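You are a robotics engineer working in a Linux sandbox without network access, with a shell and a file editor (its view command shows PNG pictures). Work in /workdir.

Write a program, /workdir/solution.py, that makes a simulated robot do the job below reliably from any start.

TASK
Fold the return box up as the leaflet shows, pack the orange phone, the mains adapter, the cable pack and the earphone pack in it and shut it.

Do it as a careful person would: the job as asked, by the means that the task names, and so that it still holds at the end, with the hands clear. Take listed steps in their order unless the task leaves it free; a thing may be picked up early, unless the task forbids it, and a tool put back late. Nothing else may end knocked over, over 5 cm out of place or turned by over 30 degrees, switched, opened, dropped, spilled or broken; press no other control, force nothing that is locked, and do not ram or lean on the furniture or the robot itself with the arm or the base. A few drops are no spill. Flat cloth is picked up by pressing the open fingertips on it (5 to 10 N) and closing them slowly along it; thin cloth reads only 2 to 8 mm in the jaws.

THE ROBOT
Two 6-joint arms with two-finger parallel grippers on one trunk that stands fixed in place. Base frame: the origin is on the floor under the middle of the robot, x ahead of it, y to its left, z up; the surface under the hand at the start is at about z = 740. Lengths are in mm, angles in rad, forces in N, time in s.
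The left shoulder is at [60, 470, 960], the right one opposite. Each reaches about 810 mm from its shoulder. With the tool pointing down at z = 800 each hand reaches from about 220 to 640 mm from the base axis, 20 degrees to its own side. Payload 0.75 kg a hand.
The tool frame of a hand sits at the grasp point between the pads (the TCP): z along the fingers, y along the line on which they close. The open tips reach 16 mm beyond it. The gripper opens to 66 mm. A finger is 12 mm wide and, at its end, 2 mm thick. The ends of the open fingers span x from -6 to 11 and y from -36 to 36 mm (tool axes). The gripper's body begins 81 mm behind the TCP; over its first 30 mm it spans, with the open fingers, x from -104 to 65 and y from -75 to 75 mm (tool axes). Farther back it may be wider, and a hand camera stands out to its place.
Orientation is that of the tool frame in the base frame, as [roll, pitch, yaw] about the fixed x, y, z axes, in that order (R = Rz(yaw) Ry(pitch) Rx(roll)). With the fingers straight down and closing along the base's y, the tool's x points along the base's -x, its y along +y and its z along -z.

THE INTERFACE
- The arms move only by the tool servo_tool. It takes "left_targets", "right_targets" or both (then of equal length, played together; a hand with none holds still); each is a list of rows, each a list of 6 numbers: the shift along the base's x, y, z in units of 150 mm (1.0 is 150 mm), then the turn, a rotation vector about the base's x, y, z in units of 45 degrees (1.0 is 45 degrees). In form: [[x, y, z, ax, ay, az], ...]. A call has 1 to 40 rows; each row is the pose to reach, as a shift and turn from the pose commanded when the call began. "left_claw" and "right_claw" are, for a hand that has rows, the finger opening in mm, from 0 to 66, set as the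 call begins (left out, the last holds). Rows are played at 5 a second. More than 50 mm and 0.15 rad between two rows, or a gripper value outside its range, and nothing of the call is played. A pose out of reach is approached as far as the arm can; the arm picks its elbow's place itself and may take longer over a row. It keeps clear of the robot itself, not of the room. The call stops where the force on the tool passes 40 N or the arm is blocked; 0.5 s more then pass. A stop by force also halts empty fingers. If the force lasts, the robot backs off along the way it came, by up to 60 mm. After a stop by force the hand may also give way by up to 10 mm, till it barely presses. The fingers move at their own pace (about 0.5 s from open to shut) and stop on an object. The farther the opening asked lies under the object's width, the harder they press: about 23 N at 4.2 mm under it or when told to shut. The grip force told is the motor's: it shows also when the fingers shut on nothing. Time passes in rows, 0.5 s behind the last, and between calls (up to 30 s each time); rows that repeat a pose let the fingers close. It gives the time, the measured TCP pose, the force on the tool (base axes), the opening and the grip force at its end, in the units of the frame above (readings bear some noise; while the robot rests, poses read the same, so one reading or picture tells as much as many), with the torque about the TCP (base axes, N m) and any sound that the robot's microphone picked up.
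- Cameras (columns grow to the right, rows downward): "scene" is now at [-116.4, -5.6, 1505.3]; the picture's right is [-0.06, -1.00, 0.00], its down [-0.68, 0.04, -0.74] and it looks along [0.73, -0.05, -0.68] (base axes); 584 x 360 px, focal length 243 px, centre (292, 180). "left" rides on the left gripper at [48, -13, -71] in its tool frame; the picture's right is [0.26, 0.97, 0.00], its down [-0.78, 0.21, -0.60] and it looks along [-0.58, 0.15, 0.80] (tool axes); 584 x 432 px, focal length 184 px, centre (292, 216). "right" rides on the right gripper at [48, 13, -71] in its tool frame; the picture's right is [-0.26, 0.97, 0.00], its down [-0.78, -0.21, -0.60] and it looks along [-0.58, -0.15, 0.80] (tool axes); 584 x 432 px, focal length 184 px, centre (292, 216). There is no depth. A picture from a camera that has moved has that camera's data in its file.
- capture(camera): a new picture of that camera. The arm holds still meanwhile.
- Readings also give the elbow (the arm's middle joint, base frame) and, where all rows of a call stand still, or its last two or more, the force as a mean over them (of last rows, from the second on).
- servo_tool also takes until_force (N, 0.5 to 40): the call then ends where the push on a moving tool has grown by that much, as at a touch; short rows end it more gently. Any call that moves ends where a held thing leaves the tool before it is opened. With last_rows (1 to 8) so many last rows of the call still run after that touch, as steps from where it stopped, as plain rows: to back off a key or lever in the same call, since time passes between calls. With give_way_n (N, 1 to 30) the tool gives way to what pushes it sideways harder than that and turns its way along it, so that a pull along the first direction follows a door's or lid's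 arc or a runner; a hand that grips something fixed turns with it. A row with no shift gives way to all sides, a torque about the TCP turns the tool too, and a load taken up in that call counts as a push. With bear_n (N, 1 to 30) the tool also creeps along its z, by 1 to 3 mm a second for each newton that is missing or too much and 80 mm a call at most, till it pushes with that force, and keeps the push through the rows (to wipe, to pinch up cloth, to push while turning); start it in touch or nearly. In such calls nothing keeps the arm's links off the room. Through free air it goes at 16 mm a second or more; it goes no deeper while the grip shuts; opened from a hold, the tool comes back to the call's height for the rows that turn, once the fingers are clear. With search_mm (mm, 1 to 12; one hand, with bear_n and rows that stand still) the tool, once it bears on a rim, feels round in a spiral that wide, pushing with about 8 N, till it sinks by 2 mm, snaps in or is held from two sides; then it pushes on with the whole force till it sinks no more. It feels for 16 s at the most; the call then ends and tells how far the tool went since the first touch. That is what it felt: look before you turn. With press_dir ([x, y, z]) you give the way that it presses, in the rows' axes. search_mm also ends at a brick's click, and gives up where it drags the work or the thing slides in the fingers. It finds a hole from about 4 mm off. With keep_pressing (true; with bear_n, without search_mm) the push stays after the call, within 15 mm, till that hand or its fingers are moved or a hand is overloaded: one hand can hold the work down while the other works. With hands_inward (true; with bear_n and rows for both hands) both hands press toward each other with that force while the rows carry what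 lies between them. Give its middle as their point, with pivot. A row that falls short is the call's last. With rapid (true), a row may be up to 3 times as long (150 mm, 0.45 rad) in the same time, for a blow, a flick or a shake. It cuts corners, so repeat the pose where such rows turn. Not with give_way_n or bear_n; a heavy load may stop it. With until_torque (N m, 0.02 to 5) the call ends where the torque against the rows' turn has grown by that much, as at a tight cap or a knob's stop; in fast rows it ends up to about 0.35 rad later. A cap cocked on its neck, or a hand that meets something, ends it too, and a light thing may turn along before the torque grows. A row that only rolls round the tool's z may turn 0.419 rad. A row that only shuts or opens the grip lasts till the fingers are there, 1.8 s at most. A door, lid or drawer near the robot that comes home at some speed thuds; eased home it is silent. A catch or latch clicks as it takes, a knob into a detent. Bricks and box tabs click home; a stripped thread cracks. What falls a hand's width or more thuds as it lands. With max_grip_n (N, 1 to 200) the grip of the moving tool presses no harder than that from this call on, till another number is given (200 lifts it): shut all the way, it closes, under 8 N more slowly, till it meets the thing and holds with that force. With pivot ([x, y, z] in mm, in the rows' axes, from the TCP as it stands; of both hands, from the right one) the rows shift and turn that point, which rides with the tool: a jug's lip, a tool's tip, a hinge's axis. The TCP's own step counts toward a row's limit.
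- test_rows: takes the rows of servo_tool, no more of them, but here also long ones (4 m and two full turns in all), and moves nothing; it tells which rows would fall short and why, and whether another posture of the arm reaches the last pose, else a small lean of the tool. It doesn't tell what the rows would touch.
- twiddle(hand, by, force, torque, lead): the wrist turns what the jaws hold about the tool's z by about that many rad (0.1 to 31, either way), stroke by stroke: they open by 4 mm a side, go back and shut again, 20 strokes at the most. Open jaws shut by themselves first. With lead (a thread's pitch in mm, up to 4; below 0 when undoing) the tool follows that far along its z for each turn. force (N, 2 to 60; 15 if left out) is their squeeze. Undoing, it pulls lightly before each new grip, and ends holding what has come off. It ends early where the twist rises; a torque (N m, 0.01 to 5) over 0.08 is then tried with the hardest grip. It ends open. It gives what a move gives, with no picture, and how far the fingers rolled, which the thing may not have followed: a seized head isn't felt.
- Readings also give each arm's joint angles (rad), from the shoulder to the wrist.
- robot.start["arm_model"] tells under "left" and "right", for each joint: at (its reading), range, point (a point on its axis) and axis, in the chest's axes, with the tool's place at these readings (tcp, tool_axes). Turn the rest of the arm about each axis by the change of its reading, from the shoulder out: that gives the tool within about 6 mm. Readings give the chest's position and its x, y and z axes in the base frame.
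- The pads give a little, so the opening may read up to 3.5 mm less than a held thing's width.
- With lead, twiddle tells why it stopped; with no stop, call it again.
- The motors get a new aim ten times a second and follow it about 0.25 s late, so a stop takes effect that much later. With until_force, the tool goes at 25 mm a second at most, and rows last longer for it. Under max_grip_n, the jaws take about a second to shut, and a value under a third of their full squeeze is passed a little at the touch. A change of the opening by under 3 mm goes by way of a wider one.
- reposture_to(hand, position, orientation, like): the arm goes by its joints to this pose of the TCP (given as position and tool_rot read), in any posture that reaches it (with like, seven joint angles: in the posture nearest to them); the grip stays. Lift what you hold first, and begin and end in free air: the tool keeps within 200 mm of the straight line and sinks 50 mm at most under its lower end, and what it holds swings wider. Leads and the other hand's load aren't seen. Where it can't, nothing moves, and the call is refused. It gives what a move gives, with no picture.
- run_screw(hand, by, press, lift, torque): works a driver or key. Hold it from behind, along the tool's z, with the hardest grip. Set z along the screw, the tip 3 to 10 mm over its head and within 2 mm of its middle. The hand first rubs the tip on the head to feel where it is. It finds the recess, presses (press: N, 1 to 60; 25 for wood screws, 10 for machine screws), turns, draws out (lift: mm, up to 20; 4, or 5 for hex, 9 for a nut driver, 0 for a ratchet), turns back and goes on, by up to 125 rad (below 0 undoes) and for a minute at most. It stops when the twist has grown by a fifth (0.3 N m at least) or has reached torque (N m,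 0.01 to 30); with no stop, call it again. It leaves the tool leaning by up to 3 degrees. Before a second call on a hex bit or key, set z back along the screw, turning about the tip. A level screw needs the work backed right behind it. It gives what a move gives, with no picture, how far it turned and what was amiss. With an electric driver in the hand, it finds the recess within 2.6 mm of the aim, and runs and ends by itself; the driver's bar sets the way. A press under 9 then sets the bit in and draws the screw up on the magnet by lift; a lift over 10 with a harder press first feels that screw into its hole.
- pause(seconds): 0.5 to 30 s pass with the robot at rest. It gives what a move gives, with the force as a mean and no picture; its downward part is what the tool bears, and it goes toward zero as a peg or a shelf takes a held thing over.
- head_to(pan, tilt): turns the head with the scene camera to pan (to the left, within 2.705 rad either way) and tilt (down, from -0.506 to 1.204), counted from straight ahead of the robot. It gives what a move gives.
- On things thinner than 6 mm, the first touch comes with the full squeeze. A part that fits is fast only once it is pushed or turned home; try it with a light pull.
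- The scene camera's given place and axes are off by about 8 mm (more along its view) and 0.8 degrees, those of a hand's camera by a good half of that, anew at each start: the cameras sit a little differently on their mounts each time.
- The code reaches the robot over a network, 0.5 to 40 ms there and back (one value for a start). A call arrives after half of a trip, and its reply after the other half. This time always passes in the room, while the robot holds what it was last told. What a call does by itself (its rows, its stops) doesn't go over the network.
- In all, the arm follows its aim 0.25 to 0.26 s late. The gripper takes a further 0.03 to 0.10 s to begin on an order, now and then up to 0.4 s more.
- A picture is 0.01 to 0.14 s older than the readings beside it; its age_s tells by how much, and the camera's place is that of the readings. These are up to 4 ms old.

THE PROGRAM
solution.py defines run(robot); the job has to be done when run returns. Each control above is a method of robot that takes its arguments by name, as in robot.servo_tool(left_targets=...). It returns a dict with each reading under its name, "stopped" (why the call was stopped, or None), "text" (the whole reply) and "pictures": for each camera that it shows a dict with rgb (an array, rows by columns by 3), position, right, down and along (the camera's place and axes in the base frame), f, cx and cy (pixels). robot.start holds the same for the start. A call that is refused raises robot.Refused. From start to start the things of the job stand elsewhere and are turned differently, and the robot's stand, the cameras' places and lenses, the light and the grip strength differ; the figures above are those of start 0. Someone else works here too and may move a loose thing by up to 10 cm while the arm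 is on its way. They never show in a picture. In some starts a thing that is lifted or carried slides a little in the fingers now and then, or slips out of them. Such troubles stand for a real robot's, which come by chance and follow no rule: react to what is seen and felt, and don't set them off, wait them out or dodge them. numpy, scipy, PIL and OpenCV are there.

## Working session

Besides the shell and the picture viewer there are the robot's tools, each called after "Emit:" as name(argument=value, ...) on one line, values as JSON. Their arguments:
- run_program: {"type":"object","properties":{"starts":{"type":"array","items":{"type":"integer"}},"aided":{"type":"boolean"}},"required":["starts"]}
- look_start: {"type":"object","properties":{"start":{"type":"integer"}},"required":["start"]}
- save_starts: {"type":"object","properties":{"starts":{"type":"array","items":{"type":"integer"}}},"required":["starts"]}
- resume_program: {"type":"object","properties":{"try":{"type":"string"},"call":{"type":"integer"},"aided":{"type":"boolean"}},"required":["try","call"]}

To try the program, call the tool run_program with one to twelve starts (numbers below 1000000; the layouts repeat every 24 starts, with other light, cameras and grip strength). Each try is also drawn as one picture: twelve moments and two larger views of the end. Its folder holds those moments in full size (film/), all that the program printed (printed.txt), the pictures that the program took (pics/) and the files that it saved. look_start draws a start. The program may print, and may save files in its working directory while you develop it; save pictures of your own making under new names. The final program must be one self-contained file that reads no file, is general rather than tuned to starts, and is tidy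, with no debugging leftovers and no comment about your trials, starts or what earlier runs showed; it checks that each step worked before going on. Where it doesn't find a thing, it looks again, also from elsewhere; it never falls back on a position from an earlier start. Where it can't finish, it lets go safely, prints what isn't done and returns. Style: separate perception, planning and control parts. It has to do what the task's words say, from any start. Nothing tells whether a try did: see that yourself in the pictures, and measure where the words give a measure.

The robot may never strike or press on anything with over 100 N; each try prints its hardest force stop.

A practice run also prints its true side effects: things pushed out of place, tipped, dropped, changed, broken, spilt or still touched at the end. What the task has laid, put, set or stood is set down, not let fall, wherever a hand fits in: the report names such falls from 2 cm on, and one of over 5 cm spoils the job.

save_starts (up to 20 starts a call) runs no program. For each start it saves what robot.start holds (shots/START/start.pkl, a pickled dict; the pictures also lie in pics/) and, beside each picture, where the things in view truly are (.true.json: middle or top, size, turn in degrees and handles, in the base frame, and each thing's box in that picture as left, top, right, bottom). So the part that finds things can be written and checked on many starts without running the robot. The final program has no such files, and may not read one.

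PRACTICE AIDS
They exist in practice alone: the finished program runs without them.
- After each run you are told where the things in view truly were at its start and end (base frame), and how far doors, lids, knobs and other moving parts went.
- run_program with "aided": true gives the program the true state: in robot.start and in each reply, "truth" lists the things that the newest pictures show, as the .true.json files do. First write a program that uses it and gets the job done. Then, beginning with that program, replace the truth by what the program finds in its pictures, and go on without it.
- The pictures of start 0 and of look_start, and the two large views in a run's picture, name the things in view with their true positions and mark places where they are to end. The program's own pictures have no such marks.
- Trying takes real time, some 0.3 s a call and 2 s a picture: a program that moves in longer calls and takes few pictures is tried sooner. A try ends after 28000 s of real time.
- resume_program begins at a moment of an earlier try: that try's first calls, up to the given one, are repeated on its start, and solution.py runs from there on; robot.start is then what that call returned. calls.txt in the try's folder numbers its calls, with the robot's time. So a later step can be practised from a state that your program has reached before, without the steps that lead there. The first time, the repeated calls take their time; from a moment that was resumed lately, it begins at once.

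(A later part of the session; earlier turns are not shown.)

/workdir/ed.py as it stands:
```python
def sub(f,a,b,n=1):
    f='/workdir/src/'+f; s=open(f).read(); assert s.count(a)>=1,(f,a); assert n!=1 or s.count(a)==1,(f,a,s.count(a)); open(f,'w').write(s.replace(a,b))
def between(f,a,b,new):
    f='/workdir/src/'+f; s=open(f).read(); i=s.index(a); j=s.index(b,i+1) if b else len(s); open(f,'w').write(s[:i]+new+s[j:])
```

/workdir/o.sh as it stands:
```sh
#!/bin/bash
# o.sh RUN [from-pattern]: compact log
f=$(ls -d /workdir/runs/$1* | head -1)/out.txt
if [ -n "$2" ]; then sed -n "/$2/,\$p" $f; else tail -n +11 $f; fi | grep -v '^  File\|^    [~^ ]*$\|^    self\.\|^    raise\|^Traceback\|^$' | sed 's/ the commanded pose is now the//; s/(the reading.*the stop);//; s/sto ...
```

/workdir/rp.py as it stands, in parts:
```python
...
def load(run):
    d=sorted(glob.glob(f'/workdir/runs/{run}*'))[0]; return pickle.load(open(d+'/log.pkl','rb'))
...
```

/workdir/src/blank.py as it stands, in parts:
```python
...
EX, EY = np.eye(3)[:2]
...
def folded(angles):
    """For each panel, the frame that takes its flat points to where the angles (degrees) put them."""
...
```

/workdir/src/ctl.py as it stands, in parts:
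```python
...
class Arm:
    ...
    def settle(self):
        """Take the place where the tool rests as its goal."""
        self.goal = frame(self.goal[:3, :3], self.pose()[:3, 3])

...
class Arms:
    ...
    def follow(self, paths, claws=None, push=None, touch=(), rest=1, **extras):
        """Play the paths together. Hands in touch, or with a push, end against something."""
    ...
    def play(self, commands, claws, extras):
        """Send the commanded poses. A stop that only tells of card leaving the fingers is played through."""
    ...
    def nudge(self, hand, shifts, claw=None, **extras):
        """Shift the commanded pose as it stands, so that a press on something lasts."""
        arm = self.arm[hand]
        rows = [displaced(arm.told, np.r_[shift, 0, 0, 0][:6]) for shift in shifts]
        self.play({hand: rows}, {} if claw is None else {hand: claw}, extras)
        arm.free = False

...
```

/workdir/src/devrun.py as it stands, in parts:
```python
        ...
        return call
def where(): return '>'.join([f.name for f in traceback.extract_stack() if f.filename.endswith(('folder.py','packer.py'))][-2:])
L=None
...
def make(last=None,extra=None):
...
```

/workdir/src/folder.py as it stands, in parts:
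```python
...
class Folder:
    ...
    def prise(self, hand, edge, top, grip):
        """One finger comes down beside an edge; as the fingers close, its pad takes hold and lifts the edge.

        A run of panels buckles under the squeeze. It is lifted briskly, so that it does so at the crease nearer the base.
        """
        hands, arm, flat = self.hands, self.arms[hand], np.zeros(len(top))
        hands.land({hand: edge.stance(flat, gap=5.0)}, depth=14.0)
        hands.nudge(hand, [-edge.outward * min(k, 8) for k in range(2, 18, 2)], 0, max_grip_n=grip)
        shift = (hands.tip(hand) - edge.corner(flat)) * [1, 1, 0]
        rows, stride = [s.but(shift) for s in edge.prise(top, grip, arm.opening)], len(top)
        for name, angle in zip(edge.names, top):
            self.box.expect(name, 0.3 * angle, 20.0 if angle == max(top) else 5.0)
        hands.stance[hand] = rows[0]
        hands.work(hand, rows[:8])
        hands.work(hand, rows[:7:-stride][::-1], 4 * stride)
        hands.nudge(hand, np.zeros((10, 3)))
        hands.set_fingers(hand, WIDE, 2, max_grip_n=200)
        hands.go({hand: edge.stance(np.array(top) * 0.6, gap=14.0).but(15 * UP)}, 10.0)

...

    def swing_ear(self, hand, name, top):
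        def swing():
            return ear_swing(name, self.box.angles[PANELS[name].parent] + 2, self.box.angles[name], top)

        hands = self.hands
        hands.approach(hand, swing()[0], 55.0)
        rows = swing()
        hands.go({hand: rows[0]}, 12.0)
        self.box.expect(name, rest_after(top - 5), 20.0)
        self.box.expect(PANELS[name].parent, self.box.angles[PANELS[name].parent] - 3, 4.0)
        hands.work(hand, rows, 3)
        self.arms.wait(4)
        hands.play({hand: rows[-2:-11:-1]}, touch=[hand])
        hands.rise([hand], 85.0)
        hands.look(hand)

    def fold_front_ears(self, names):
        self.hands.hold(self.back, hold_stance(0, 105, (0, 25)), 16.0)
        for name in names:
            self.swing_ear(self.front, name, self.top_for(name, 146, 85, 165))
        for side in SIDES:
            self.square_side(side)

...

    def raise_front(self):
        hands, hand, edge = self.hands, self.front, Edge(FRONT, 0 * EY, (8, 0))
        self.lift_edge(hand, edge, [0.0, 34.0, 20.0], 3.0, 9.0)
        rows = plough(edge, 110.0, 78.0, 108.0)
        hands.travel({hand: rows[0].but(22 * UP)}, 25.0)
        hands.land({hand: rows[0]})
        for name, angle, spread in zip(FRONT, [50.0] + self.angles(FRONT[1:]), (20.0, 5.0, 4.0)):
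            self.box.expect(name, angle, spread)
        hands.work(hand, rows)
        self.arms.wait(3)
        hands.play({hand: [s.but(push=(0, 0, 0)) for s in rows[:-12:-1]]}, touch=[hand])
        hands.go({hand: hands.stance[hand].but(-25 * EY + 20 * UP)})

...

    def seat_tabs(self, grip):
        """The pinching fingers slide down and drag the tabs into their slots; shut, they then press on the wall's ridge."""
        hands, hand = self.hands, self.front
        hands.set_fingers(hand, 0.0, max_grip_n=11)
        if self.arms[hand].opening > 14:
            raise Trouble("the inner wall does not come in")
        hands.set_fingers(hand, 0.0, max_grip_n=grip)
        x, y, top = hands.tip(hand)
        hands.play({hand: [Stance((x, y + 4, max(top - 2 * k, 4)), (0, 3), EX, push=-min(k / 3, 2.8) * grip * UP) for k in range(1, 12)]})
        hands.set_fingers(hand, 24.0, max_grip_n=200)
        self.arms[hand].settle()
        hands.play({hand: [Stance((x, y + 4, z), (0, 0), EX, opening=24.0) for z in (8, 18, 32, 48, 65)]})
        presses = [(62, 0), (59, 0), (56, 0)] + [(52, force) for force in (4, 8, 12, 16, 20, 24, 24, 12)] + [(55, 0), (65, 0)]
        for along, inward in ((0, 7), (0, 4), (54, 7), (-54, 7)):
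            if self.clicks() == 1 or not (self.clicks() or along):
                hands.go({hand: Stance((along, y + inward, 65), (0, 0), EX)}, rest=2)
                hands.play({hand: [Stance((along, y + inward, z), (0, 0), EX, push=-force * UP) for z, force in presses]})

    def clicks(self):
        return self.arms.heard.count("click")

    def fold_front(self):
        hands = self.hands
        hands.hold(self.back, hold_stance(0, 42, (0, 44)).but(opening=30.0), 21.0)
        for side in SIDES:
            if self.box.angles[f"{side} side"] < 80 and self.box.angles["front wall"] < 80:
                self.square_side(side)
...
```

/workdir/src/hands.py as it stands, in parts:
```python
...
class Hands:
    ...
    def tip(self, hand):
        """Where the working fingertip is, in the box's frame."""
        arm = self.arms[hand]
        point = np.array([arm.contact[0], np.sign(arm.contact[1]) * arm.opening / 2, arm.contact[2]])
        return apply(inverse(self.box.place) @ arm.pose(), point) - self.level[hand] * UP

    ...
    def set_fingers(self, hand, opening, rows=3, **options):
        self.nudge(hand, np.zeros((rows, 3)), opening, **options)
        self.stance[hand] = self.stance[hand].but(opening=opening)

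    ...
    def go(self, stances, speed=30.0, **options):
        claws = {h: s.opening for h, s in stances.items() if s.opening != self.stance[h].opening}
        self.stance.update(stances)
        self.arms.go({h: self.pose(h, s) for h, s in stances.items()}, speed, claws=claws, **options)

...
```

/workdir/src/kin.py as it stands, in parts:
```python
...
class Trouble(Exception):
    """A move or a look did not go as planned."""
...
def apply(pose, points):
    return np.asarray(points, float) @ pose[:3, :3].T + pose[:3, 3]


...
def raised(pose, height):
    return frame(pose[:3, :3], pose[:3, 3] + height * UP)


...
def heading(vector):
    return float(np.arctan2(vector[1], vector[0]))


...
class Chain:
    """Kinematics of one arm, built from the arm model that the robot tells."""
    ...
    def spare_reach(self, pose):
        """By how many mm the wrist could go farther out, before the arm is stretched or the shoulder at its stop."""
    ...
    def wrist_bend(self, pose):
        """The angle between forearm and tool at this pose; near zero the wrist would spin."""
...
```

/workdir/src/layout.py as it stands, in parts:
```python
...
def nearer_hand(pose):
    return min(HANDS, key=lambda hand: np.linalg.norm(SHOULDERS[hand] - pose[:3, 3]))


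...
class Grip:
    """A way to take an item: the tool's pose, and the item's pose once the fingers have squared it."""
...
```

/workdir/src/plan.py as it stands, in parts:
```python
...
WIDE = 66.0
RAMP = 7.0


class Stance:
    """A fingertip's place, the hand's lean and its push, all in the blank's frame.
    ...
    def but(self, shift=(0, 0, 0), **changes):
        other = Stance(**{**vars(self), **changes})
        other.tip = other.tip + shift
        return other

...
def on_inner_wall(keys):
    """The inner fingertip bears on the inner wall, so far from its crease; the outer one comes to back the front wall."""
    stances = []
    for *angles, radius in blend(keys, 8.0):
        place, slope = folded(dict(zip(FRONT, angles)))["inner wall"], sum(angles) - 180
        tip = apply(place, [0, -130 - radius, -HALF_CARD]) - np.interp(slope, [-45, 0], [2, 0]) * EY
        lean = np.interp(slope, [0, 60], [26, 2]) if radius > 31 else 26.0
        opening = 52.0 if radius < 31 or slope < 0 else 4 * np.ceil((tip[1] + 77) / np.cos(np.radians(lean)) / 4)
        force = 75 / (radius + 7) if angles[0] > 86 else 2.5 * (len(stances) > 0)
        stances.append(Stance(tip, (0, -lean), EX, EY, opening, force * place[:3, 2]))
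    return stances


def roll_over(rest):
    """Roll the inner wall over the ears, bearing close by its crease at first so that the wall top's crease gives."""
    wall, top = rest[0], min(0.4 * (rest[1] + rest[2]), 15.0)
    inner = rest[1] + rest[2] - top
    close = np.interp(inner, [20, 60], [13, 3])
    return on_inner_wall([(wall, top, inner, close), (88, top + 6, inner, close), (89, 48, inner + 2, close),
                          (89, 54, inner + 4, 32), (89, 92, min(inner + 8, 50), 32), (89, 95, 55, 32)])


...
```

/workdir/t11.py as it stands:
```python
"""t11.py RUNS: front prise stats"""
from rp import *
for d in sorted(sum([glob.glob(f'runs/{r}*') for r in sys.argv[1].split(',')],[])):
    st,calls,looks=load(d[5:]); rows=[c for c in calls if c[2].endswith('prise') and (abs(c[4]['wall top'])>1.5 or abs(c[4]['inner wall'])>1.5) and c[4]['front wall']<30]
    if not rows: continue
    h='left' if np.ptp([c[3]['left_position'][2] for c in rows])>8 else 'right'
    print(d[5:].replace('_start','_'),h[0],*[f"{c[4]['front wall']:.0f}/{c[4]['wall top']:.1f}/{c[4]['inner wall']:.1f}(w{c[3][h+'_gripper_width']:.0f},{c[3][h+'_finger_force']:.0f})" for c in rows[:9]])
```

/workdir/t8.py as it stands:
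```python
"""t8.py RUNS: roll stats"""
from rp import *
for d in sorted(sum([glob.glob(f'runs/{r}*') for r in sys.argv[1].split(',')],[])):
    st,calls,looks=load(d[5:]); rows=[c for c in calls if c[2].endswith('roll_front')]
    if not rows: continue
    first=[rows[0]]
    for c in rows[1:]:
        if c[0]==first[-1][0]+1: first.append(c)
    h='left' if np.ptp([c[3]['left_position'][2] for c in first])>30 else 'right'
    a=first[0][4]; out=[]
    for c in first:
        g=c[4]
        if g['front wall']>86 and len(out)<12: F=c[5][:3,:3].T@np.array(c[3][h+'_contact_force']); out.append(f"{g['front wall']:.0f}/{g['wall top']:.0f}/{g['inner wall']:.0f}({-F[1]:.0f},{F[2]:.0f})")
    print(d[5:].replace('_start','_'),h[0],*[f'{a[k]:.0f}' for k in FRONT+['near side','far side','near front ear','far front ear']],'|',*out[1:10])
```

```bash
cd /workdir && cat > t12.py <<'E'
"""t12.py RUNS: drag stats"""
from rp import *
for d in sorted(sum([glob.glob(f'runs/{r}*') for r in sys.argv[1].split(',')],[])):
    st,calls,looks=load(d[5:]); idx=[i for i,c in enumerate(calls) if c[2].endswith('seat_tabs') and not calls[i-1][2].endswith('seat_tabs')]
    for i in idx:
        h='left' if abs(calls[i][3]['left_gripper_width']-9)<abs(calls[i][3]['right_gripper_width']-9) else 'right'
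        if calls[i][3][h+'_gripper_width']>14: continue
        wt=max(c[4]['wall top'] for c in calls[:i]); out=[]
        z0=calls[i][3][h+'_position'][2]
        for c in calls[i:i+int(os.environ.get('K',5))]:
            g=c[4]; F=c[5][:3,:3].T@np.array(c[3][h+'_contact_force']); t=apply(folded(g)['inner wall'],[0,-176.3,0])
            out.append(f"{c[3][h+'_position'][2]-z0:.0f}:g{c[3][h+'_finger_force']:.0f} F{F[1]:.0f},{F[2]:.0f} {g['wall top']:.0f}/{t[2]:.1f}"+('C' if c[3].get('heard') else '')+('S' if c[3].get('stopped') else ''))
        print(d[5:].replace('_start','_'),h[0],calls[i][0],f'max{wt:.0f}',' | '.join(out))
E
python t12.py 083,084,086,087 | cut -c1-200
```

```text
083_121 l 422 max96 0:g33 F-1,-4 75/4.5 | 0:g7 F8,-4 75/4.5 | -14:g5 F-0,14 82/3.7C | -13:g0 F-2,21 81/3.8 | 47:g0 F-2,-7 81/3.8
083_122 l 396 max97 0:g31 F5,-4 74/4.6 | 0:g7 F5,-5 74/4.6 | -13:g5 F-2,13 80/3.9C | -13:g0 F-3,1 80/4.0 | 48:g0 F1,-5 80/4.0
083_125 l 382 max97 0:g30 F5,-6 72/4.8 | 2:g7 F-1,-12 73/4.8 | -7:g5 F1,18 80/3.9C | -7:g0 F2,23 80/4.0 | 51:g0 F-1,-6 80/4.0
083_126 l 368 max97 0:g33 F10,-4 78/4.2 | 0:g7 F10,-4 78/4.2 | -12:g5 F-7,15 82/3.7C | -12:g0 F-0,21 82/3.8 | 49:g0 F-1,-7 82/3.8
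083_127 l 391 max98 0:g34 F-4,0 78/4.1S | 0:g0 F-1,0 78/4.2 | 41:g0 F1,-6 79/4.2 | 41:g0 F-0,-5 79/4.1 | 42:g0 F-0,-5 79/4.1
083_127 l 442 max98 0:g26 F4,-4 82/3.7 | 0:g7 F9,-4 82/3.7 | -13:g5 F-1,14 83/3.6 | -12:g0 F-4,1 82/3.7 | 50:g0 F-1,-6 82/3.7
083_128 l 361 max97 0:g33 F16,-5 78/4.1 | 0:g7 F17,-4 79/4.1 | -11:g6 F-10,16 81/3.8C | -10:g0 F-8,1 81/3.8 | 48:g0 F0,-7 81/3.8
083_130 l 351 max98 0:g33 F12,-13 70/5.1 | 0:g7 F12,-13 70/5.1 | -9:g5 F-3,11 80/4.0C | -9:g0 F-6,16 80/4.0 | 56:g0 F-0,-6 80/4.0
084_129 r 380 max97 0:g9 F19,-11 70/5.0 | 0:g7 F19,-12 70/5.1 | -10:g5 F3,17 80/3.9C | -10:g0 F-3,22 80/4.0 | 47:g0 F-2,-6 80/4.0
084_131 l 352 max56 0:g10 F4,-12 59/6.3 | 0:g4 F4,-13 59/6.2 | -11:g5 F8,13 60/6.1 | -11:g1 F2,0 53/7.8 | 55:g0 F-0,-5 33/64.0
084_133 l 384 max98 0:g16 F9,-4 78/4.2 | 0:g16 F9,-5 78/4.2 | -7:g15 F-4,17 80/3.9C | -11:g0 F-7,3 79/4.1S | -11:g0 F1,1 79/4.1
084_134 l 354 max98 0:g19 F19,-5 80/3.9 | 0:g19 F18,-4 80/3.9 | -2:g18 F-1,24 80/3.8 | -12:g0 F-11,17 80/4.0 | 49:g0 F0,-6 80/4.0
084_137 l 347 max69 0:g12 F18,-4 63/5.9 | 0:g12 F16,-4 62/5.9 | -8:g12 F4,19 63/5.8 | -12:g0 F-2,19 60/6.5 | 46:g0 F-1,-6 38/59.5
084_138 l 338 max98 0:g11 F18,-12 71/5.0 | 1:g7 F6,-12 71/5.0 | -7:g6 F6,12 80/4.0C | -6:g0 F-5,2 80/4.0 | 54:g0 F-1,-6 80/4.0
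084_139 l 372 max98 0:g14 F3,-4 76/4.5 | 0:g14 F3,-5 76/4.5 | -8:g13 F5,19 79/3.9C | -13:g0 F-5,2 79/4.1S | -13:g0 F1,1 79/4.1
084_140 l 368 max98 0:g12 F9,-12 71/5.0 | 0:g11 F11,-12 71/5.0 | -7:g11 F3,14 80/3.9C | -8:g0 F-3,18 79/4.1 | 52:g0 F-0,-6 79/4.1
084_142 l 358 max96 0:g22 F18,-3 75/4.5 | 0:g22 F17,-3 75/4.5 | -1:g22 F-16,26 79/3.9C | -12:g0 F-11,18 79/4.1 | 48:g0 F0,-6 79/4.1
084_143 l 343 max96 0:g10 F17,-5 78/4.2 | 1:g11 F17,-5 78/4.2 | -9:g6 F6,18 81/3.8C | -9:g0 F-8,21 81/3.9 | 49:g0 F-2,-7 81/3.9
084_143 l 370 max96 0:g12 F3,6 81/3.7 | -0:g12 F3,5 81/3.7 | -14:g12 F3,19 81/3.7 | -19:g0 F-6,2 81/3.9S | -19:g0 F-1,1 81/3.9
084_147 l 371 max95 0:g15 F11,-4 76/4.5 | 0:g15 F11,-5 76/4.5 | -4:g15 F-2,23 80/3.9C | -10:g0 F-1,21 79/4.1 | 47:g0 F-1,-6 79/4.1
086_131 l 350 max89 0:g11 F19,-2 71/5.0 | 0:g5 F6,-4 71/5.0 | -15:g5 F4,10 79/4.1 | -14:g0 F-6,1 78/4.2 | 50:g0 F-1,-7 78/4.2
087_137 l 348 max87 0:g16 F18,-4 71/5.0 | 0:g15 F18,-4 71/5.0 | -2:g15 F-12,22 75/4.5 | -9:g0 F-8,19 68/5.7 | 48:g0 F-2,-6 49/57.7
087_137 l 411 max87 0:g16 F19,-3 71/5.0 | 0:g15 F17,-3 71/5.0 | -5:g15 F2,22 74/4.5 | -9:g0 F4,6 74/4.6S | -9:g0 F-2,1 74/4.6
087_137 l 443 max87 0:g16 F-10,2 74/4.5 | 0:g17 F-10,3 74/4.5 | -9:g16 F0,26 77/4.2 | -17:g0 F-3,22 77/4.4 | 44:g0 F-2,-6 77/4.4
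```

```bash
cd /workdir && cat > t13.py <<'E'
"""t13.py RUNS: side stats"""
from rp import *
for d in sorted(sum([glob.glob(f'runs/{r}*') for r in sys.argv[1].split(',')],[])):
    st,calls,looks=load(d[5:]); out=[]
    for side in ('near side','far side'):
        ears=[i for i,c in enumerate(calls) if c[2].endswith('swing_ear')]; sq=[i for i,c in enumerate(calls) if c[2].endswith('square_side')]; rf=[i for i,c in enumerate(calls) if c[2].endswith('raise_front')]
        if not(ears and sq and rf): continue
        a=np.array([c[4][side] for c in calls])
        out.append(f"max{a[:ears[0]].max():.0f} rest{a[ears[0]]:.1f} min{a[ears[0]:sq[0]].min():.0f} after{a[sq[0]]:.1f} sq{a[sq[0]:rf[0]].max():.0f} end{a[rf[0]]:.1f}")
    print(d[5:].replace('_start','_'),' | '.join(out))
E
python t13.py 084 | cut -c1-200; python tr.py 087 321 331 left FW WT IW NS FS NFE FFE | cut -c1-130;  python tr.py 084_start138 315 321 left FW WT IW NS FS NFE FFE | cut -c1-130
```

```text
084_129 max147 rest84.4 min76 after79.2 sq92 end85.1 | max147 rest84.7 min75 after77.4 sq92 end85.2
084_131 max147 rest81.6 min76 after77.5 sq92 end85.1 | max144 rest83.4 min75 after75.6 sq92 end83.9
084_132 
084_133 max147 rest84.2 min76 after78.2 sq92 end84.9 | max145 rest83.9 min75 after75.2 sq92 end84.5
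084_134 max147 rest84.6 min77 after79.3 sq92 end85.3 | max146 rest84.4 min75 after75.5 sq92 end85.0
084_137 max147 rest84.4 min76 after79.1 sq92 end85.0 | max146 rest84.1 min74 after75.9 sq92 end84.6
084_138 max147 rest84.8 min76 after78.3 sq92 end85.5 | max146 rest84.2 min75 after76.9 sq91 end84.7
084_139 max148 rest85.2 min76 after78.9 sq92 end85.9 | max145 rest83.6 min74 after74.6 sq91 end84.2
084_140 max146 rest84.1 min76 after78.9 sq92 end84.7 | max146 rest84.2 min75 after76.7 sq92 end84.7
084_142 max147 rest84.7 min75 after78.2 sq92 end85.3 | max146 rest84.2 min75 after76.5 sq92 end84.7
084_143 max148 rest85.1 min76 after78.9 sq92 end85.9 | max146 rest84.3 min75 after75.5 sq92 end84.8
084_147 max147 rest84.8 min76 after78.6 sq92 end85.5 | max146 rest84.1 min75 after76.6 sq92 end84.6
321 roll_front -1,-60,62 -2,-107,40 w52 F 7,-7,7 90/46/13/84/93/84/93 t-29.0,77.2 b422,-8
322 roll_front -1,-58,60 -1,-104,38 w52 F 10,-11,7 91/52/14/84/95/84/95 t-25.0,71.2 b422,-8
323 roll_front -2,-54,59 -2,-100,37 w52 F 12,-13,7 92/57/15/84/105/84/106 t-22.1,65.6 b422,-8
324 roll_front -1,-48,62 -1,-94,40 w52 F 9,-11,5 92/54/16/84/104/84/106 t-22.8,67.3 b422,-8
325 roll_front 0,-38,62 0,-85,39 w52 F 9,-11,5 92/58/18/84/103/84/104 t-21.6,62.9 b422,-8
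326 roll_front 0,-34,60 -0,-81,37 w52 F 5,-8,6 92/61/20/84/102/84/103 t-20.6,58.0 b422,-8
327 roll_front -0,-33,57 -1,-77,37 w48 F 9,-10,7 91/62/24/84/102/84/102 t-20.3,54.5 b422,-8
328 roll_front -0,-33,53 -1,-75,37 w44 F 10,-10,10 91/64/28/85/102/85/102 t-20.4,50.0 b422,-8
329 roll_front -0,-34,50 -1,-76,35 w44 F 10,-10,13 91/58/41/85/101/85/101 t-21.3,44.9 b422,-8
330 roll_front 0,-38,39 -0,-81,27 w44 F 7,-8,5 89/67/53/86/92/86/92 t-28.0,29.4 b422,-8
331 roll_front 4,-40,33 3,-79,24 w41 F 10,-8,6 87/75/54/87/89/87/89 t-32.6,24.0 b422,-8
315 roll_front -1,-38,61 -1,-84,38 w52 F 7,-12,6 92/62/11/84/102/84/102 t-21.6,63.7 b424,-8
316 roll_front -1,-36,57 -1,-79,36 w48 F 8,-12,8 91/65/16/84/103/84/103 t-20.5,58.2 b424,-8
317 roll_front -2,-36,54 -2,-76,37 w44 F 9,-13,9 91/66/21/85/102/85/103 t-20.2,53.8 b424,-8
318 roll_front -2,-36,51 -1,-77,36 w44 F 8,-10,12 91/65/27/85/102/85/102 t-20.3,49.6 b424,-8
319 roll_front -1,-36,49 -1,-78,36 w44 F 7,-10,13 91/63/33/86/102/86/102 t-20.8,46.8 b424,-8
320 roll_front 2,-41,35 2,-80,25 w40 F 4,-6,6 87/91/31/89/89/89/89 t-29.0,27.0 b424,-8
321 roll_front 2,-42,31 2,-82,24 w40 F 4,-7,6 88/96/30/90/90/90/90 t-30.7,22.3 b424,-8
```

```bash
cd /workdir && python - <<'E'
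from ed import *
sub('folder.py','[0.0, 34.0, 20.0], 3.0, 9.0)','[0.0, 34.0, 20.0], 3.0, 7.0)')
E
cat > solution.py <<'E'
import sys; sys.path.insert(0,'/workdir/src')
import devrun
run=devrun.make('fold_front')
E
cat from.txt
```

```text
084_start137 fold_ears
```

Emit:
resume_program(try="084_start137", call=253, aided=true)

```text
start 137: the program ran to its end; ended at 522 s after 102 calls; force stops 0; side effects: none; picture: runs/088_start137/film.png
truly, at the start (base frame, mm): return box middle [438.0, -52.0, 741.0], turned -179.0 degrees; orange phone middle [459.0, 386.0, 748.0], turned 0.0 degrees; return box inside top [438.0, -54.0, 743.0], turned -179.0 degrees; mains adapter middle [450.0, 195.0, 751.0], turned 27.0 degrees; cable pack middle [666.0, -358.0, 750.0], turned -104.0 degrees; earphone pack middle [326.0, -403.0, 749.0], turned -54.0 degrees; return box right front ear middle [312.0, 46.0, 741.0], turned to -0.0 degrees (shut 90.0, open 0.0); return box wall top middle [435.0, 75.0, 741.0], turned to -0.0 degrees (shut 90.0, open 0.0); return box inner wall middle [435.0, 102.0, 741.0], turned to -0.0 degrees (shut 90.0, open 0.0); return box front wall middle [436.0, 47.0, 741.0], turned to -0.0 degrees (shut 90.0, open 0.0); return box right side middle [314.0, -54.0, 741.0], turned to 0.0 degrees (shut 90.0, open 0.0); return box right back ear middle [316.0, -153.0, 741.0], turned to 0.0 degrees (shut 90.0, open 0.0); return box right lid wing middle [329.0, -249.0, 741.0], turned to 0.0 degrees (shut 90.0, open 0.0); return box back wall middle [440.0, -151.0, 741.0], turned to -0.0 degrees (shut 90.0, open 0.0); return box left front ear middle [559.0, 51.0, 741.0], turned to -0.0 degrees (shut 90.0, open 0.0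); return box lid middle [442.0, -244.0, 741.0], turned to 0.0 degrees (shut 90.0, open 0.0)
truly, at the end (base frame, mm): return box middle [421.0, -5.0, 741.0], turned 178.0 degrees; orange phone middle [459.0, 386.0, 748.0], turned 0.0 degrees; return box inside top [421.0, -7.0, 743.0], turned 178.0 degrees; mains adapter middle [503.0, 284.0, 751.0], turned 28.0 degrees; cable pack middle [666.0, -358.0, 750.0], turned -104.0 degrees; earphone pack middle [326.0, -403.0, 749.0], turned -54.0 degrees; return box lid flap middle [411.0, -286.0, 742.0], turned to 0.2 degrees (shut 90.0, open 0.0); return box right lid wing middle [301.0, -197.0, 742.0], turned to 0.1 degrees (shut 90.0, open 0.0); return box lid middle [414.0, -197.0, 742.0], turned to -0.0 degrees (shut 90.0, open 0.0); return box left lid wing middle [527.0, -204.0, 742.0], turned to 0.1 degrees (shut 90.0, open 0.0); return box back wall middle [418.0, -104.0, 742.0], turned to 0.0 degrees (shut 90.0, open 0.0); return box right back ear middle [346.0, -74.0, 767.0], turned to 88.6 degrees (shut 90.0, open 0.0); return box wall top middle [423.0, 66.0, 791.0], turned to 79.1 degrees (shut 90.0, open 0.0); return box right front ear middle [353.0, 68.0, 767.0], turned to 89.6 degrees (shut 90.0, open 0.0); return box front wall middle [424.0, 69.0, 766.0], turned to 89.5 degrees (shut 90.0, open 0.0); return box inner wall middle [423.0, 62.0, 768.0], turned to 99.9 degrees (shut 90.0, open 0.0)
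truly, parts that move: return box right front ear turns from 90 (shut) to 0 (open) degrees: -0 at the start, -0 to 122.4 on the way, 89.6 at the end; return box wall top turns from 90 (shut) to 0 (open) degrees: -0 at the start, -0 to 96.5 on the way, 79.1 at the end; return box inner wall turns from 90 (shut) to 0 (open) degrees: -0 at the start, -0 to 109.5 on the way, 99.9 at the end; return box front wall turns from 90 (shut) to 0 (open) degrees: -0 at the start, -0 to 92.7 on the way, 89.5 at the end; return box right side turns from 90 (shut) to 0 (open) degrees: 0 at the start, 0 to 91.9 on the way, 88.8 at the end; return box right back ear turns from 90 (shut) to 0 (open) degrees: 0 at the start, 0 to 88.7 on the way, 88.6 at the end; return box right lid wing turns from 90 (shut) to 0 (open) degrees: 0 at the start, 0 to 0.1 on the way, 0.1 at the end; return box back wall turns from 90 (shut) to 0 (open) degrees: -0 at the start, -0 to 1.4 on the way, 0 at the end
```

```bash
cd /workdir && python t11.py 088; python t8.py 088; python t12.py 088;  ./o.sh 088 "lock the" | head -20
```

```text
088_137 l 4/2.6/2.1(w50,5) 6/42.9/17.3(w45,2) 9/52.7/17.3(w27,2) 10/38.5/10.6(w66,0) -0/23.3/5.6(w66,0)
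088_137 l 49 24 6 85 84 86 87 | 89/29/7(9,3) 89/32/7(8,6) 91/34/8(8,7) 91/40/9(10,7) 91/45/10(10,8) 92/49/11(13,6) 93/53/12(15,6) 93/51/12(14,4) 93/51/13(13,4)
088_137 l 345 max96 0:g12 F10,-13 71/5.0 | 0:g12 F10,-12 71/5.0 | -4:g12 F-6,17 80/3.9C | -6:g0 F-7,20 79/4.1 | 53:g0 F-1,-6 79/4.1
- lock the front wall @253
  266l 28/1.00 e-1,4,-0.2 NS85:85 NFE86:84 NBE89:88 FS85:88 FFE87:88 FBE90:89 see_edge
  282l 29/0.97 e-2,4,-0.3 WT23:25~3 IW6:5~3 see_edge
  304l 121/0.98 e-1,4,-0.3 FW49:50 fold_front
  !340 STOP row 1 (left hand): the held thing left the tool;  fold_front>roll_front
  !347 heard click, click fold_front>seat_tabs
  354s 330/0.90 e-1,4,-0.6 FW90?:90 WT79:87 IW100?:99 NS89?:87 NFE90?:87 FS89?:94 
== fold_front call 354 clock 518 [421 -5 178.1] FW90? WT79 IW100? NS89? NFE90? NBE89 FS89? FFE90? FBE90?
END [421 -5 178.1] FW90? WT79 IW100? NS89? NFE90? NBE89 FS89? FFE90? FBE90?
END ora[ -25. -392.    6.] mai[ -72. -292.   10.] cab[-257.  344.    8.] ear[ 81. 401.   8.]
```

```bash
cd /workdir && python - <<'E'
from ed import *
between('folder.py','    def seat_tabs(self, grip):','    def clicks(self):','''    def seat_tabs(self, grip):
        """The pinching fingers slide down and drag the tabs into their slots; shut, they then press on the wall's ridge."""
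        hands, hand, arm = self.hands, self.front, self.arms[self.front]
        hands.set_fingers(hand, 0.0, max_grip_n=11)
        if arm.opening > 14:
            raise Trouble("the inner wall does not come in")
        light = arm.opening - grip / GRIP_RATE
        hands.set_fingers(hand, light, 5, max_grip_n=200)
        x, y, top = hands.tip(hand)
        pinch = Stance((x, y + 4, 0), (0, 3), EX, opening=light)
        hands.play({hand: [pinch.but(max(top - 2 * k, 4) * UP, push=-min(k / 3, 2.8) * grip * UP) for k in range(1, 12)]})
        arm.settle()
        self.arms.follow({hand: []}, push={hand: -4 * UP}, rest=2)
        hands.set_fingers(hand, 24.0)
        hands.play({hand: [Stance((x, y + 4, z), (0, 0), EX, opening=24.0) for z in (8, 18, 32, 48, 65)]})
        self.press_ridge(0, y + 7)
        for along, inward in ((0, 4), (54, 7), (-54, 7)):
            if self.clicks() == 1 or not (self.clicks() or along):
                self.press_ridge(along, y + inward)

    def press_ridge(self, x, y):
        presses = [(62, 0), (59, 0), (56, 0)] + [(52, force) for force in (4, 8, 12, 16, 20, 24, 24, 12)] + [(55, 0), (65, 0)]
        self.hands.go({self.front: Stance((x, y, 65), (0, 0), EX)}, rest=2)
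        self.hands.play({self.front: [Stance((x, y, z), (0, 0), EX, push=-force * UP) for z, force in presses]})

''')
sub('plan.py','RAMP = 7.0\n','RAMP = 7.0\nGRIP_RATE = 5.5         # N of squeeze for each mm that the opening asked lies under the width\n')
sub('folder.py','[0.0, 34.0, 20.0], 3.0, 7.0)','[0.0, 34.0, 20.0], 3.0, 9.0)')
E
```

```text
(no output)
```

Emit:
resume_program(try="084_start137", call=253, aided=true)

```text
start 137: the program ran to its end; ended at 530 s after 107 calls; force stops 0; side effects: none; picture: runs/089_start137/film.png
truly, at the start (base frame, mm): return box middle [438.0, -52.0, 741.0], turned -179.0 degrees; orange phone middle [459.0, 386.0, 748.0], turned 0.0 degrees; return box inside top [438.0, -54.0, 743.0], turned -179.0 degrees; mains adapter middle [450.0, 195.0, 751.0], turned 27.0 degrees; cable pack middle [666.0, -358.0, 750.0], turned -104.0 degrees; earphone pack middle [326.0, -403.0, 749.0], turned -54.0 degrees; return box right front ear middle [312.0, 46.0, 741.0], turned to -0.0 degrees (shut 90.0, open 0.0); return box wall top middle [435.0, 75.0, 741.0], turned to -0.0 degrees (shut 90.0, open 0.0); return box inner wall middle [435.0, 102.0, 741.0], turned to -0.0 degrees (shut 90.0, open 0.0); return box front wall middle [436.0, 47.0, 741.0], turned to -0.0 degrees (shut 90.0, open 0.0); return box right side middle [314.0, -54.0, 741.0], turned to 0.0 degrees (shut 90.0, open 0.0); return box right back ear middle [316.0, -153.0, 741.0], turned to 0.0 degrees (shut 90.0, open 0.0); return box right lid wing middle [329.0, -249.0, 741.0], turned to 0.0 degrees (shut 90.0, open 0.0); return box back wall middle [440.0, -151.0, 741.0], turned to -0.0 degrees (shut 90.0, open 0.0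); return box left front ear middle [559.0, 51.0, 741.0], turned to -0.0 degrees (shut 90.0, open 0.0); return box lid middle [442.0, -244.0, 741.0], turned to 0.0 degrees (shut 90.0, open 0.0)
truly, at the end (base frame, mm): return box middle [423.0, -7.0, 741.0], turned 177.0 degrees; orange phone middle [459.0, 386.0, 748.0], turned 0.0 degrees; return box inside top [423.0, -9.0, 743.0], turned 177.0 degrees; mains adapter middle [503.0, 284.0, 751.0], turned 28.0 degrees; cable pack middle [666.0, -358.0, 750.0], turned -104.0 degrees; earphone pack middle [326.0, -403.0, 749.0], turned -54.0 degrees; return box lid flap middle [408.0, -288.0, 742.0], turned to 0.2 degrees (shut 90.0, open 0.0); return box right lid wing middle [300.0, -196.0, 742.0], turned to 0.1 degrees (shut 90.0, open 0.0); return box lid middle [413.0, -199.0, 742.0], turned to 0.0 degrees (shut 90.0, open 0.0); return box left lid wing middle [526.0, -208.0, 742.0], turned to 0.1 degrees (shut 90.0, open 0.0); return box back wall middle [418.0, -105.0, 741.0], turned to 0.0 degrees (shut 90.0, open 0.0); return box right back ear middle [347.0, -74.0, 766.0], turned to 88.6 degrees (shut 90.0, open 0.0); return box right front ear middle [356.0, 68.0, 767.0], turned to 89.6 degrees (shut 90.0, open 0.0); return box wall top middle [427.0, 64.0, 791.0], turned to 84.6 degrees (shut 90.0, open 0.0); return box front wall middle [427.0, 67.0, 766.0], turned to 89.4 degrees (shut 90.0, open 0.0); return box inner wall middle [426.0, 60.0, 767.0], turned to 94.5 degrees (shut 90.0, open 0.0)
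truly, parts that move: return box right front ear turns from 90 (shut) to 0 (open) degrees: -0 at the start, -0 to 102.5 on the way, 89.6 at the end; return box wall top turns from 90 (shut) to 0 (open) degrees: -0 at the start, -0 to 97.2 on the way, 84.6 at the end; return box inner wall turns from 90 (shut) to 0 (open) degrees: -0 at the start, -0 to 100.6 on the way, 94.5 at the end; return box front wall turns from 90 (shut) to 0 (open) degrees: -0 at the start, -0 to 91.5 on the way, 89.4 at the end; return box right side turns from 90 (shut) to 0 (open) degrees: 0 at the start, 0 to 90 on the way, 88.9 at the end; return box right back ear turns from 90 (shut) to 0 (open) degrees: 0 at the start, 0 to 88.7 on the way, 88.6 at the end; return box right lid wing turns from 90 (shut) to 0 (open) degrees: 0 at the start, 0 to 0.1 on the way, 0.1 at the end; return box back wall turns from 90 (shut) to 0 (open) degrees: -0 at the start, -0 to 0.5 on the way, 0 at the end
```

```bash
cd /workdir && python t11.py 089; K=9 python t12.py 089;  ./o.sh 089 "lock the" | head -20
```

```text
089_137 l 3/2.9/2.4(w50,8) 14/41.2/21.4(w38,2) 15/63.8/16.8(w5,20) 9/44.6/13.0(w66,0) 2/29.3/8.6(w66,0)
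089_137 l 347 max97 0:g13 F7,-4 80/3.9 | 0:g13 F7,-4 80/3.9 | -7:g12 F-4,18 80/3.8 | -7:g12 F0,14 80/3.8 | -10:g0 F-7,10 80/3.9 | 46:g0 F-2,-7 80/3.9 | 55:g26 F-12,0 80/3.9 | 56:g26 F4,-6 85/3.4 | 87:g26 F-0,-7 85/3.4
- lock the front wall @253
  266l 29/1.00 e-2,4,-0.3 NS85:85 NFE86:84 NBE89:88 FS85:88 FFE87:89 FBE90:90 see_edge
  282l 27/1.00 e-2,3,-0.1 WT29:31 IW9:7~3 see_edge
  305l 80/0.93 e-1,3,-0.2 FW44:44 fold_front
  !333 STOP row 1 (left hand): the held thing left the tool;  fold_front>roll_front
  !343 STOP row 1 (left hand): the held thing left the tool;  fold_front>roll_front
  !345 heard click, click fold_front>roll_front
  359s 330/0.90 e-1,4,-0.5 FW89?:90 WT85?:87 IW94?:99 NS89?:88 NFE90:87 FS89?:93 
== fold_front call 359 clock 527 [423 -7 176.9] FW89? WT85? IW94? NS89? NFE90 NBE89 FS89? FFE90? FBE90?
END [423 -7 176.9] FW89? WT85? IW94? NS89? NFE90 NBE89 FS89? FFE90? FBE90?
END ora[ -15. -395.    6.] mai[ -64. -295.   10.] cab[-262.  337.    8.] ear[ 76. 400.   8.]
```

```bash
cd /workdir && rm from.txt && python - <<'E'
from ed import *
sub('folder.py','[0.0, 34.0, 20.0], 3.0, 9.0)','[0.0, 34.0, 20.0], 3.0, 7.5)')
sub('folder.py','light = arm.opening - grip / GRIP_RATE','light = arm.opening + (PADS_SHARE * arm.grip - grip) / GRIP_RATE')
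sub('plan.py','GRIP_RATE = 5.5         # N of squeeze for each mm that the opening asked lies under the width\n','GRIP_RATE = 5.5         # N of squeeze for each mm that the opening asked lies under the width\nPADS_SHARE = 0.62       # the part of that distance by which the pads give\n')
sub('folder.py','hands.nudge(hand, np.zeros((10, 3)))','hands.nudge(hand, np.zeros((8 + 2 * stride, 3)))')
E
./o.sh 084_start132 "== get_ready" | head -50; grep -h "^edge" runs/08[0-4]*/out.txt | sort -k2 -n | uniq -c
```

```text
== get_ready call 27 clock 42 [412 15 175.7] 
== make_room call 27 clock 42 [412 15 175.7] 
- lay the blank straight @27
  30l 122/0.93 e4,-3,-0.7 drag_blank
  42s 230/0.96 e13,-2,-0.4 
== place_blank call 42 clock 64 [382 -1 180.3] 
- fold up the near side @42
  55l 96/0.95 e5,-8,-0.3 see_edge
  !56 OOR ached as far as the arm can: row 10 (row 10: the arm would meet the robot's body; short by 4.0 mm and 0.0 rad) lift_edge>prise
  78l 97/0.97 e6,-8,-0.2 see_edge
  100l 95/0.95 e6,-8,-0.3 see_edge
  122l 95/0.97 e6,-8,-0.4 see_edge
  144l 95/0.96 e6,-8,-0.2 see_edge
  !146 OOR roached as far as the arm can: row 1 (row 1: the arm would meet the robot's body; short by 6.0 mm and 0.0 rad) lift_edge>prise
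  166l 95/0.94 e5,-8,-0.2 see_edge
  188l 95/0.94 e6,-8,-0.3 see_edge
  !! fold up the near side: the near side does not lift
  196s 230/0.95 e11,-4,-0.4 
- fold up the near side @196
  209l 99/0.94 e6,-6,-0.5 see_edge
  !210 OOR ached as far as the arm can: row 10 (row 10: the arm would meet the robot's body; short by 6.0 mm and 0.0 rad) lift_edge>prise
  !211 OOR ached as far as the arm can: row 1 (row 1: the arm would meet the robot's body; short by 5.0 mm and 0.017 rad) lift_edge>prise
  232l 97/0.95 e6,-5,-0.4 see_edge
  254l 96/0.96 e6,-6,-0.3 see_edge
  276l 97/0.97 e6,-6,-0.5 see_edge
  298l 97/0.94 e6,-5,-0.3 see_edge
  320l 97/0.94 e6,-5,-0.5 see_edge
  342l 97/0.94 e6,-5,-0.5 see_edge
  !! fold up the near side: the near side does not lift
  350s 228/0.96 e8,-4,-0.4 
- fold up the near side @350
  363l 96/0.95 e6,-6,-0.4 see_edge
  !364 OOR roached as far as the arm can: row 9 (row 9: the arm would meet the robot's body; short by 7.0 mm and 0.0 rad) lift_edge>prise
  !365 OOR ached as far as the arm can: row 1 (row 1: the arm would meet the robot's body; short by 7.0 mm and 0.017 rad) lift_edge>prise
  386l 98/0.96 e6,-6,-0.2 see_edge
  !388 OOR roached as far as the arm can: row 1 (row 1: the arm would meet the robot's body; short by 4.0 mm and 0.0 rad) lift_edge>prise
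  408l 64/0.92 e7,-5,-0.4 NS0:10~20 see_edge
  410l 105/0.96 e6,-4,-0.2 NS0:2 see_edge
  !412 OOR roached as far as the arm can: row 1 (row 1: the arm would meet the robot's body; short by 7.0 mm and 0.0 rad) lift_edge>prise
  432l 95/0.95 e7,-5,-0.3 see_edge
  !434 OOR roached as far as the arm can: row 1 (row 1: the arm would meet the robot's body; short by 4.0 mm and 0.0 rad) lift_edge>prise
  454l 98/0.94 e6,-5,-0.3 see_edge
  !456 OOR roached as far as the arm can: row 1 (row 1: the arm would meet the robot's body; short by 4.0 mm and 0.0 rad) lift_edge>prise
  476l 63/0.95 e6,-6,-0.6 NS0:10~20 see_edge
  478l 103/0.95 e7,-5,-0.5 NS0:1 see_edge
  !480 OOR roached as far as the arm can: row 1 (row 1: the arm would meet the robot's body; short by 6.0 mm and 0.0 rad) lift_edge>prise
  500l 95/0.97 e6,-6,-0.3 see_edge
  !! fold up the near side: the near side does not lift
  508s 228/0.96 e9,-4,-0.6 
- fold up the near side @508
      1 edge 215 home 398.0 lid 398.0
      1 edge 216 home 398.0 lid 398.0
      1 edge 219 home 398.0 lid 398.0
      2 edge 220 home 398.0 lid 398.0
      2 edge 221 home 398.0 lid 398.0
      1 edge 224 home 392.0 lid 392.0
      1 edge 241 home 408.0 lid 398.0
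      1 edge 244 home 410.0 lid 398.0
      2 edge 245 home 412.0 lid 400.0
      1 edge 246 home 412.0 lid 400.0
      1 edge 246 home 414.0 lid 400.0
      2 edge 248 home 414.0 lid 402.0
      1 edge 248 home 416.0 lid 402.0
      1 edge 249 home 416.0 lid 402.0
      2 edge 249 home 416.0 lid 404.0
      1 edge 252 home 418.0 lid 406.0
      2 edge 254 home 390.0 lid 408.0
      2 edge 256 home 392.0 lid 410.0
      1 edge 302 home 398.0 lid 398.0
```

```bash
cd /workdir && ./o.sh 084_start142 "== raise_back" | head -70
```

```text
== raise_back call 576 clock 860 [377 2 181.1] FW90 WT81 IW98? BW42 lid6 flap66 NS89? NFE90? NBE87? nw100 FS89? FFE90? FBE91? fw100
- slide the box @576
  579l 71/0.85 e-0,-1,-0.4 grip_wall
  586s 310/0.97 e-3,-5,0.7 
- pack the earphone pack @586
  588r 85/0.99 e-1,-1,0.7 pick
    item earph r [309, -377, 749] t0 e-3,-3,0 [1.28, 1.28]
  590r 48/0.98 e-1,-1,0.7 lid6?:8 nw100:101 pick
    item earph r [309, -377, 749] t0 e-3,-3,-1 [1.29, 1.29]
  601s 308/0.97 e-2,-3,0.6 FBE91?:88 
- pack the earphone pack @601
  603r 154/0.88 e-0,1,0.5 pick
    item earph r [306, -365, 749] t0 e-4,-3,0 [1.26, 1.26]
  605r 112/0.91 e0,2,0.4 pick
    item earph r [306, -365, 749] t0 e-3,-4,-0 [1.27, 1.27]
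  616s 305/0.97 e-2,-2,0.6 
- pack the earphone pack @616
  618r 145/0.90 e-0,1,0.6 fw100?:111 pick
    item earph r [309, -365, 749] t0 e-2,-2,-1 [1.31, 1.32]
  620r 110/0.93 e0,2,0.5 FBE91?:93 pick
    item earph r [309, -365, 749] t0 e-3,-4,-0 [1.24, 1.24]
  631s 306/0.97 e-1,-2,0.6 NBE88:83 
- pack the earphone pack @631
  633r 152/0.88 e-0,1,0.6 pick
    item earph r [310, -369, 749] t0 e-3,-1,0 [1.29, 1.29]
  635r 109/0.93 e0,2,0.5 BW41:40 fw100?:116 pick
    item earph r [310, -369, 749] t0 e-3,-3,0 [1.22, 1.22]
  646s 306/0.97 e-1,-1,0.5 
- pack the earphone pack @646
  648r 158/0.89 e0,1,0.6 pick
    item earph r [308, -364, 749] t0 e-3,-4,-0 [1.29, 1.29]
  650r 87/0.93 e0,2,0.5 pick
    item earph r [308, -364, 749] t0 e-2,-3,-0 [1.25, 1.25]
  661s 304/0.97 e-1,-1,0.6 
- pack the earphone pack @661
  663r 147/0.84 e-0,-0,0.7 pick
    item earph r [313, -357, 749] t0 e-2,-1,-0 [1.33, 1.33]
  665r 101/0.87 e0,1,0.6 pick
    item earph r [313, -357, 749] t0 e-3,-3,0 [1.2, 1.2]
  676s 305/0.97 e-1,-1,0.6 
    return _step(s,task,done,w,*a,**k)
job.Unfinished: could not pack the earphone pack
END [376 2 255.3] FW90? WT81? IW98? BW41? lid6? flap66? NS89 NFE90? NBE88 nw100 FS89 FFE90? FBE91? fw100?
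END ora[-376.   82.    6.] mai[-278. -140.   10.] cab[367. 126.   8.] ear[351.  31.   8.]
```

```bash
cd /workdir && cat src/kin.py | sed -n 75,164p; cat > t14.py <<'E'
from rp import *
from layout import *
st,calls,looks=load('084_start142')
ch=Chain(st,'right')
for lk in looks:
    if lk['n']>586 and 'earphone pack' in lk['snap']['items']:
        P=lk['snap']['items']['earphone pack']; g=Grip('earphone pack',P,'right',19.)
        print(lk['n'],P[:2,3],round(np.degrees(heading(P[:3,0]))),[(round(ch.spare_reach(p)),round(ch.wrist_bend(p),2)) for p in (g.tool,raised(g.tool,50))],nearer_hand(P))
E
python t14.py
```

```text
def read_pose(reply, hand):
    axes = Rotation.from_euler("xyz", reply[hand + "_tool_rot"]).as_matrix()
    return frame(axes, reply[hand + "_position"])


class Chain:
    """Kinematics of one arm, built from the arm model that the robot tells."""

    def __init__(self, start, hand):
        model = start["arm_model"][hand]
        chest = frame(np.array(start["chest axes"]).T, start["chest position"])
        self.used = [i for i, (lo, hi) in enumerate(model["range"]) if hi > lo]
        self.zero = np.array(model["at"])[self.used]
        self.limits = np.array(model["range"])[self.used]
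        self.points = apply(chest, np.array(model["point"])[self.used])
        self.axes = np.array([unit(chest[:3, :3] @ model["axis"][i]) for i in self.used])
        tool = Rotation.from_matrix(np.array(model["tool_axes"]).T).as_matrix()
        self.tool = chest @ frame(tool, model["tcp"])

    def forward(self, q, links=None):
        """Tool pose and Jacobian (mm and rad for each rad of the joints)."""
        pose, points, axes = np.eye(4), [], []
        for point, axis, angle in zip(self.points, self.axes, q - self.zero):
            points.append(apply(pose, point))
            axes.append(pose[:3, :3] @ axis)
            pose = pose @ turn_about(point, axis * angle)
        pose = pose @ self.tool
        points, axes = np.array(points), np.array(axes)
        if links is not None:
            links.extend([points, axes])
        return pose, np.vstack([np.cross(axes, pose[:3, 3] - points).T, axes.T])

    def solve(self, goal, q):
        """Joint angles for a tool pose, near q, and what is left of the error in mm."""
        q = np.array(q, float)
        scale = np.array([1, 1, 1, 200, 200, 200.0])
        for _ in range(40):
            pose, jac = self.forward(q)
            error = difference(goal, pose) * scale
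            if np.linalg.norm(error) < 0.02:
                break
            jac = jac * scale[:, None]
            step = np.linalg.solve(jac.T @ jac + 20 * np.eye(6), jac.T @ error)
            step *= min(1.0, 0.4 / np.abs(step).max())
            q = np.clip(q + step, self.limits[:, 0], self.limits[:, 1])
        return q, float(np.linalg.norm(error))

    def spare_reach(self, pose):
        """By how many mm the wrist could go farther out, before the arm is stretched or the shoulder at its stop."""
        shoulder, elbow, wrist = self.points[[1, 2, 4]]
        upper, fore = np.linalg.norm(elbow - shoulder), np.linalg.norm(wrist - elbow)
        span = apply(pose @ inverse(self.tool), wrist) - shoulder
        lowest = np.arccos(unit(elbow - shoulder)[2]) + self.limits[1, 1] - self.zero[1] - 0.02
        rise = max(np.arccos(unit(span)[2]) - lowest, 0.0)
        return upper * np.cos(rise) + np.sqrt(max(fore ** 2 - (upper * np.sin(rise)) ** 2, 0.0)) - np.linalg.norm(span)

    def within_reach(self, pose, point):
        """The same tool pose, tilted toward the shoulder about a point of the fingers if it lies too far out."""
        tip = apply(pose, point)
        for _ in range(7):
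            lack = 4 - self.spare_reach(pose)
            if lack < 0.1:
                break
            pose = turn_about(tip, unit(np.cross(UP, self.points[1] - tip)) * min(lack / 200, 0.1)) @ pose
        return pose

    def wrist_bend(self, pose):
        """The angle between forearm and tool at this pose; near zero the wrist would spin."""
        shoulder, elbow, wrist = self.points[[1, 2, 4]]
        upper, fore = np.linalg.norm(elbow - shoulder), np.linalg.norm(wrist - elbow)
        span = apply(pose @ inverse(self.tool), wrist) - shoulder
        length = np.linalg.norm(span)
        dip = np.arccos(np.clip((fore ** 2 + length ** 2 - upper ** 2) / (2 * fore * length), -1, 1))
        forearm = rot(unit(np.cross(UP, span)) * dip) @ span / length
        return float(np.arccos(np.clip(forearm @ pose[:3, 2], -1, 1)))


def block(x, y, z):
    return np.array(np.meshgrid(x, y, z)).reshape(3, -1).T.astype(float)


def hand_parts(opening):
    """Convex parts of a hand in tool axes: the two fingers, the rails, the mount, the camera, the motor."""
    half = opening / 2
    finger = np.vstack([block((-1, 9), (half, half + 2), 16), block((-23, 19), (half + 4, half + 23), -40),
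                        block((-32, 30), (half + 6, half + 29), -62), block((-32, 30), (half, half + 29), -81)])
    return [finger, finger * [1, -1, 1], block((-40, 25), (-75, 75), (-111, -81)),
            block((-104, -40), (-30, 30), (-155, -100)), block((25, 66), (-35, 35), (-108, -72)),
            block((-30, 30), (-35, 35), (-200, -111))]
588 [ 304.64 -374.13] 43 [(387, 0.16), (392, 0.38)] right
590 [ 306.   -380.33] 39 [(389, 0.14), (394, 0.37)] right
601 [ 302. -368.] -106 [(365, 0.32), (371, 0.51)] right
603 [ 299.59 -362.44] 61 [(377, 0.24), (383, 0.44)] right
605 [ 301.9  -368.01] 62 [(375, 0.25), (381, 0.46)] right
616 [ 306. -368.] -118 [(372, 0.26), (378, 0.46)] right
618 [ 303.28 -361.49] 61 [(374, 0.24), (380, 0.44)] right
620 [ 306.65 -367.02] 61 [(371, 0.25), (377, 0.46)] right
631 [ 306. -372.] -118 [(373, 0.26), (378, 0.46)] right
633 [ 304.09 -365.24] 61 [(373, 0.25), (379, 0.45)] right
635 [ 307.46 -370.49] 61 [(371, 0.26), (377, 0.46)] right
646 [ 306. -368.] -119 [(372, 0.25), (378, 0.45)] right
648 [ 303.28 -359.91] 62 [(373, 0.25), (378, 0.45)] right
650 [ 305.34 -367.5 ] 62 [(372, 0.25), (378, 0.46)] right
661 [ 310. -360.] -118 [(366, 0.26), (372, 0.46)] right
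663 [ 308.33 -351.39] 61 [(366, 0.25), (372, 0.45)] right
665 [ 310.54 -358.44] 61 [(366, 0.25), (372, 0.45)] right
676 [ 310. -352.] -119 [(364, 0.25), (370, 0.45)] right
```

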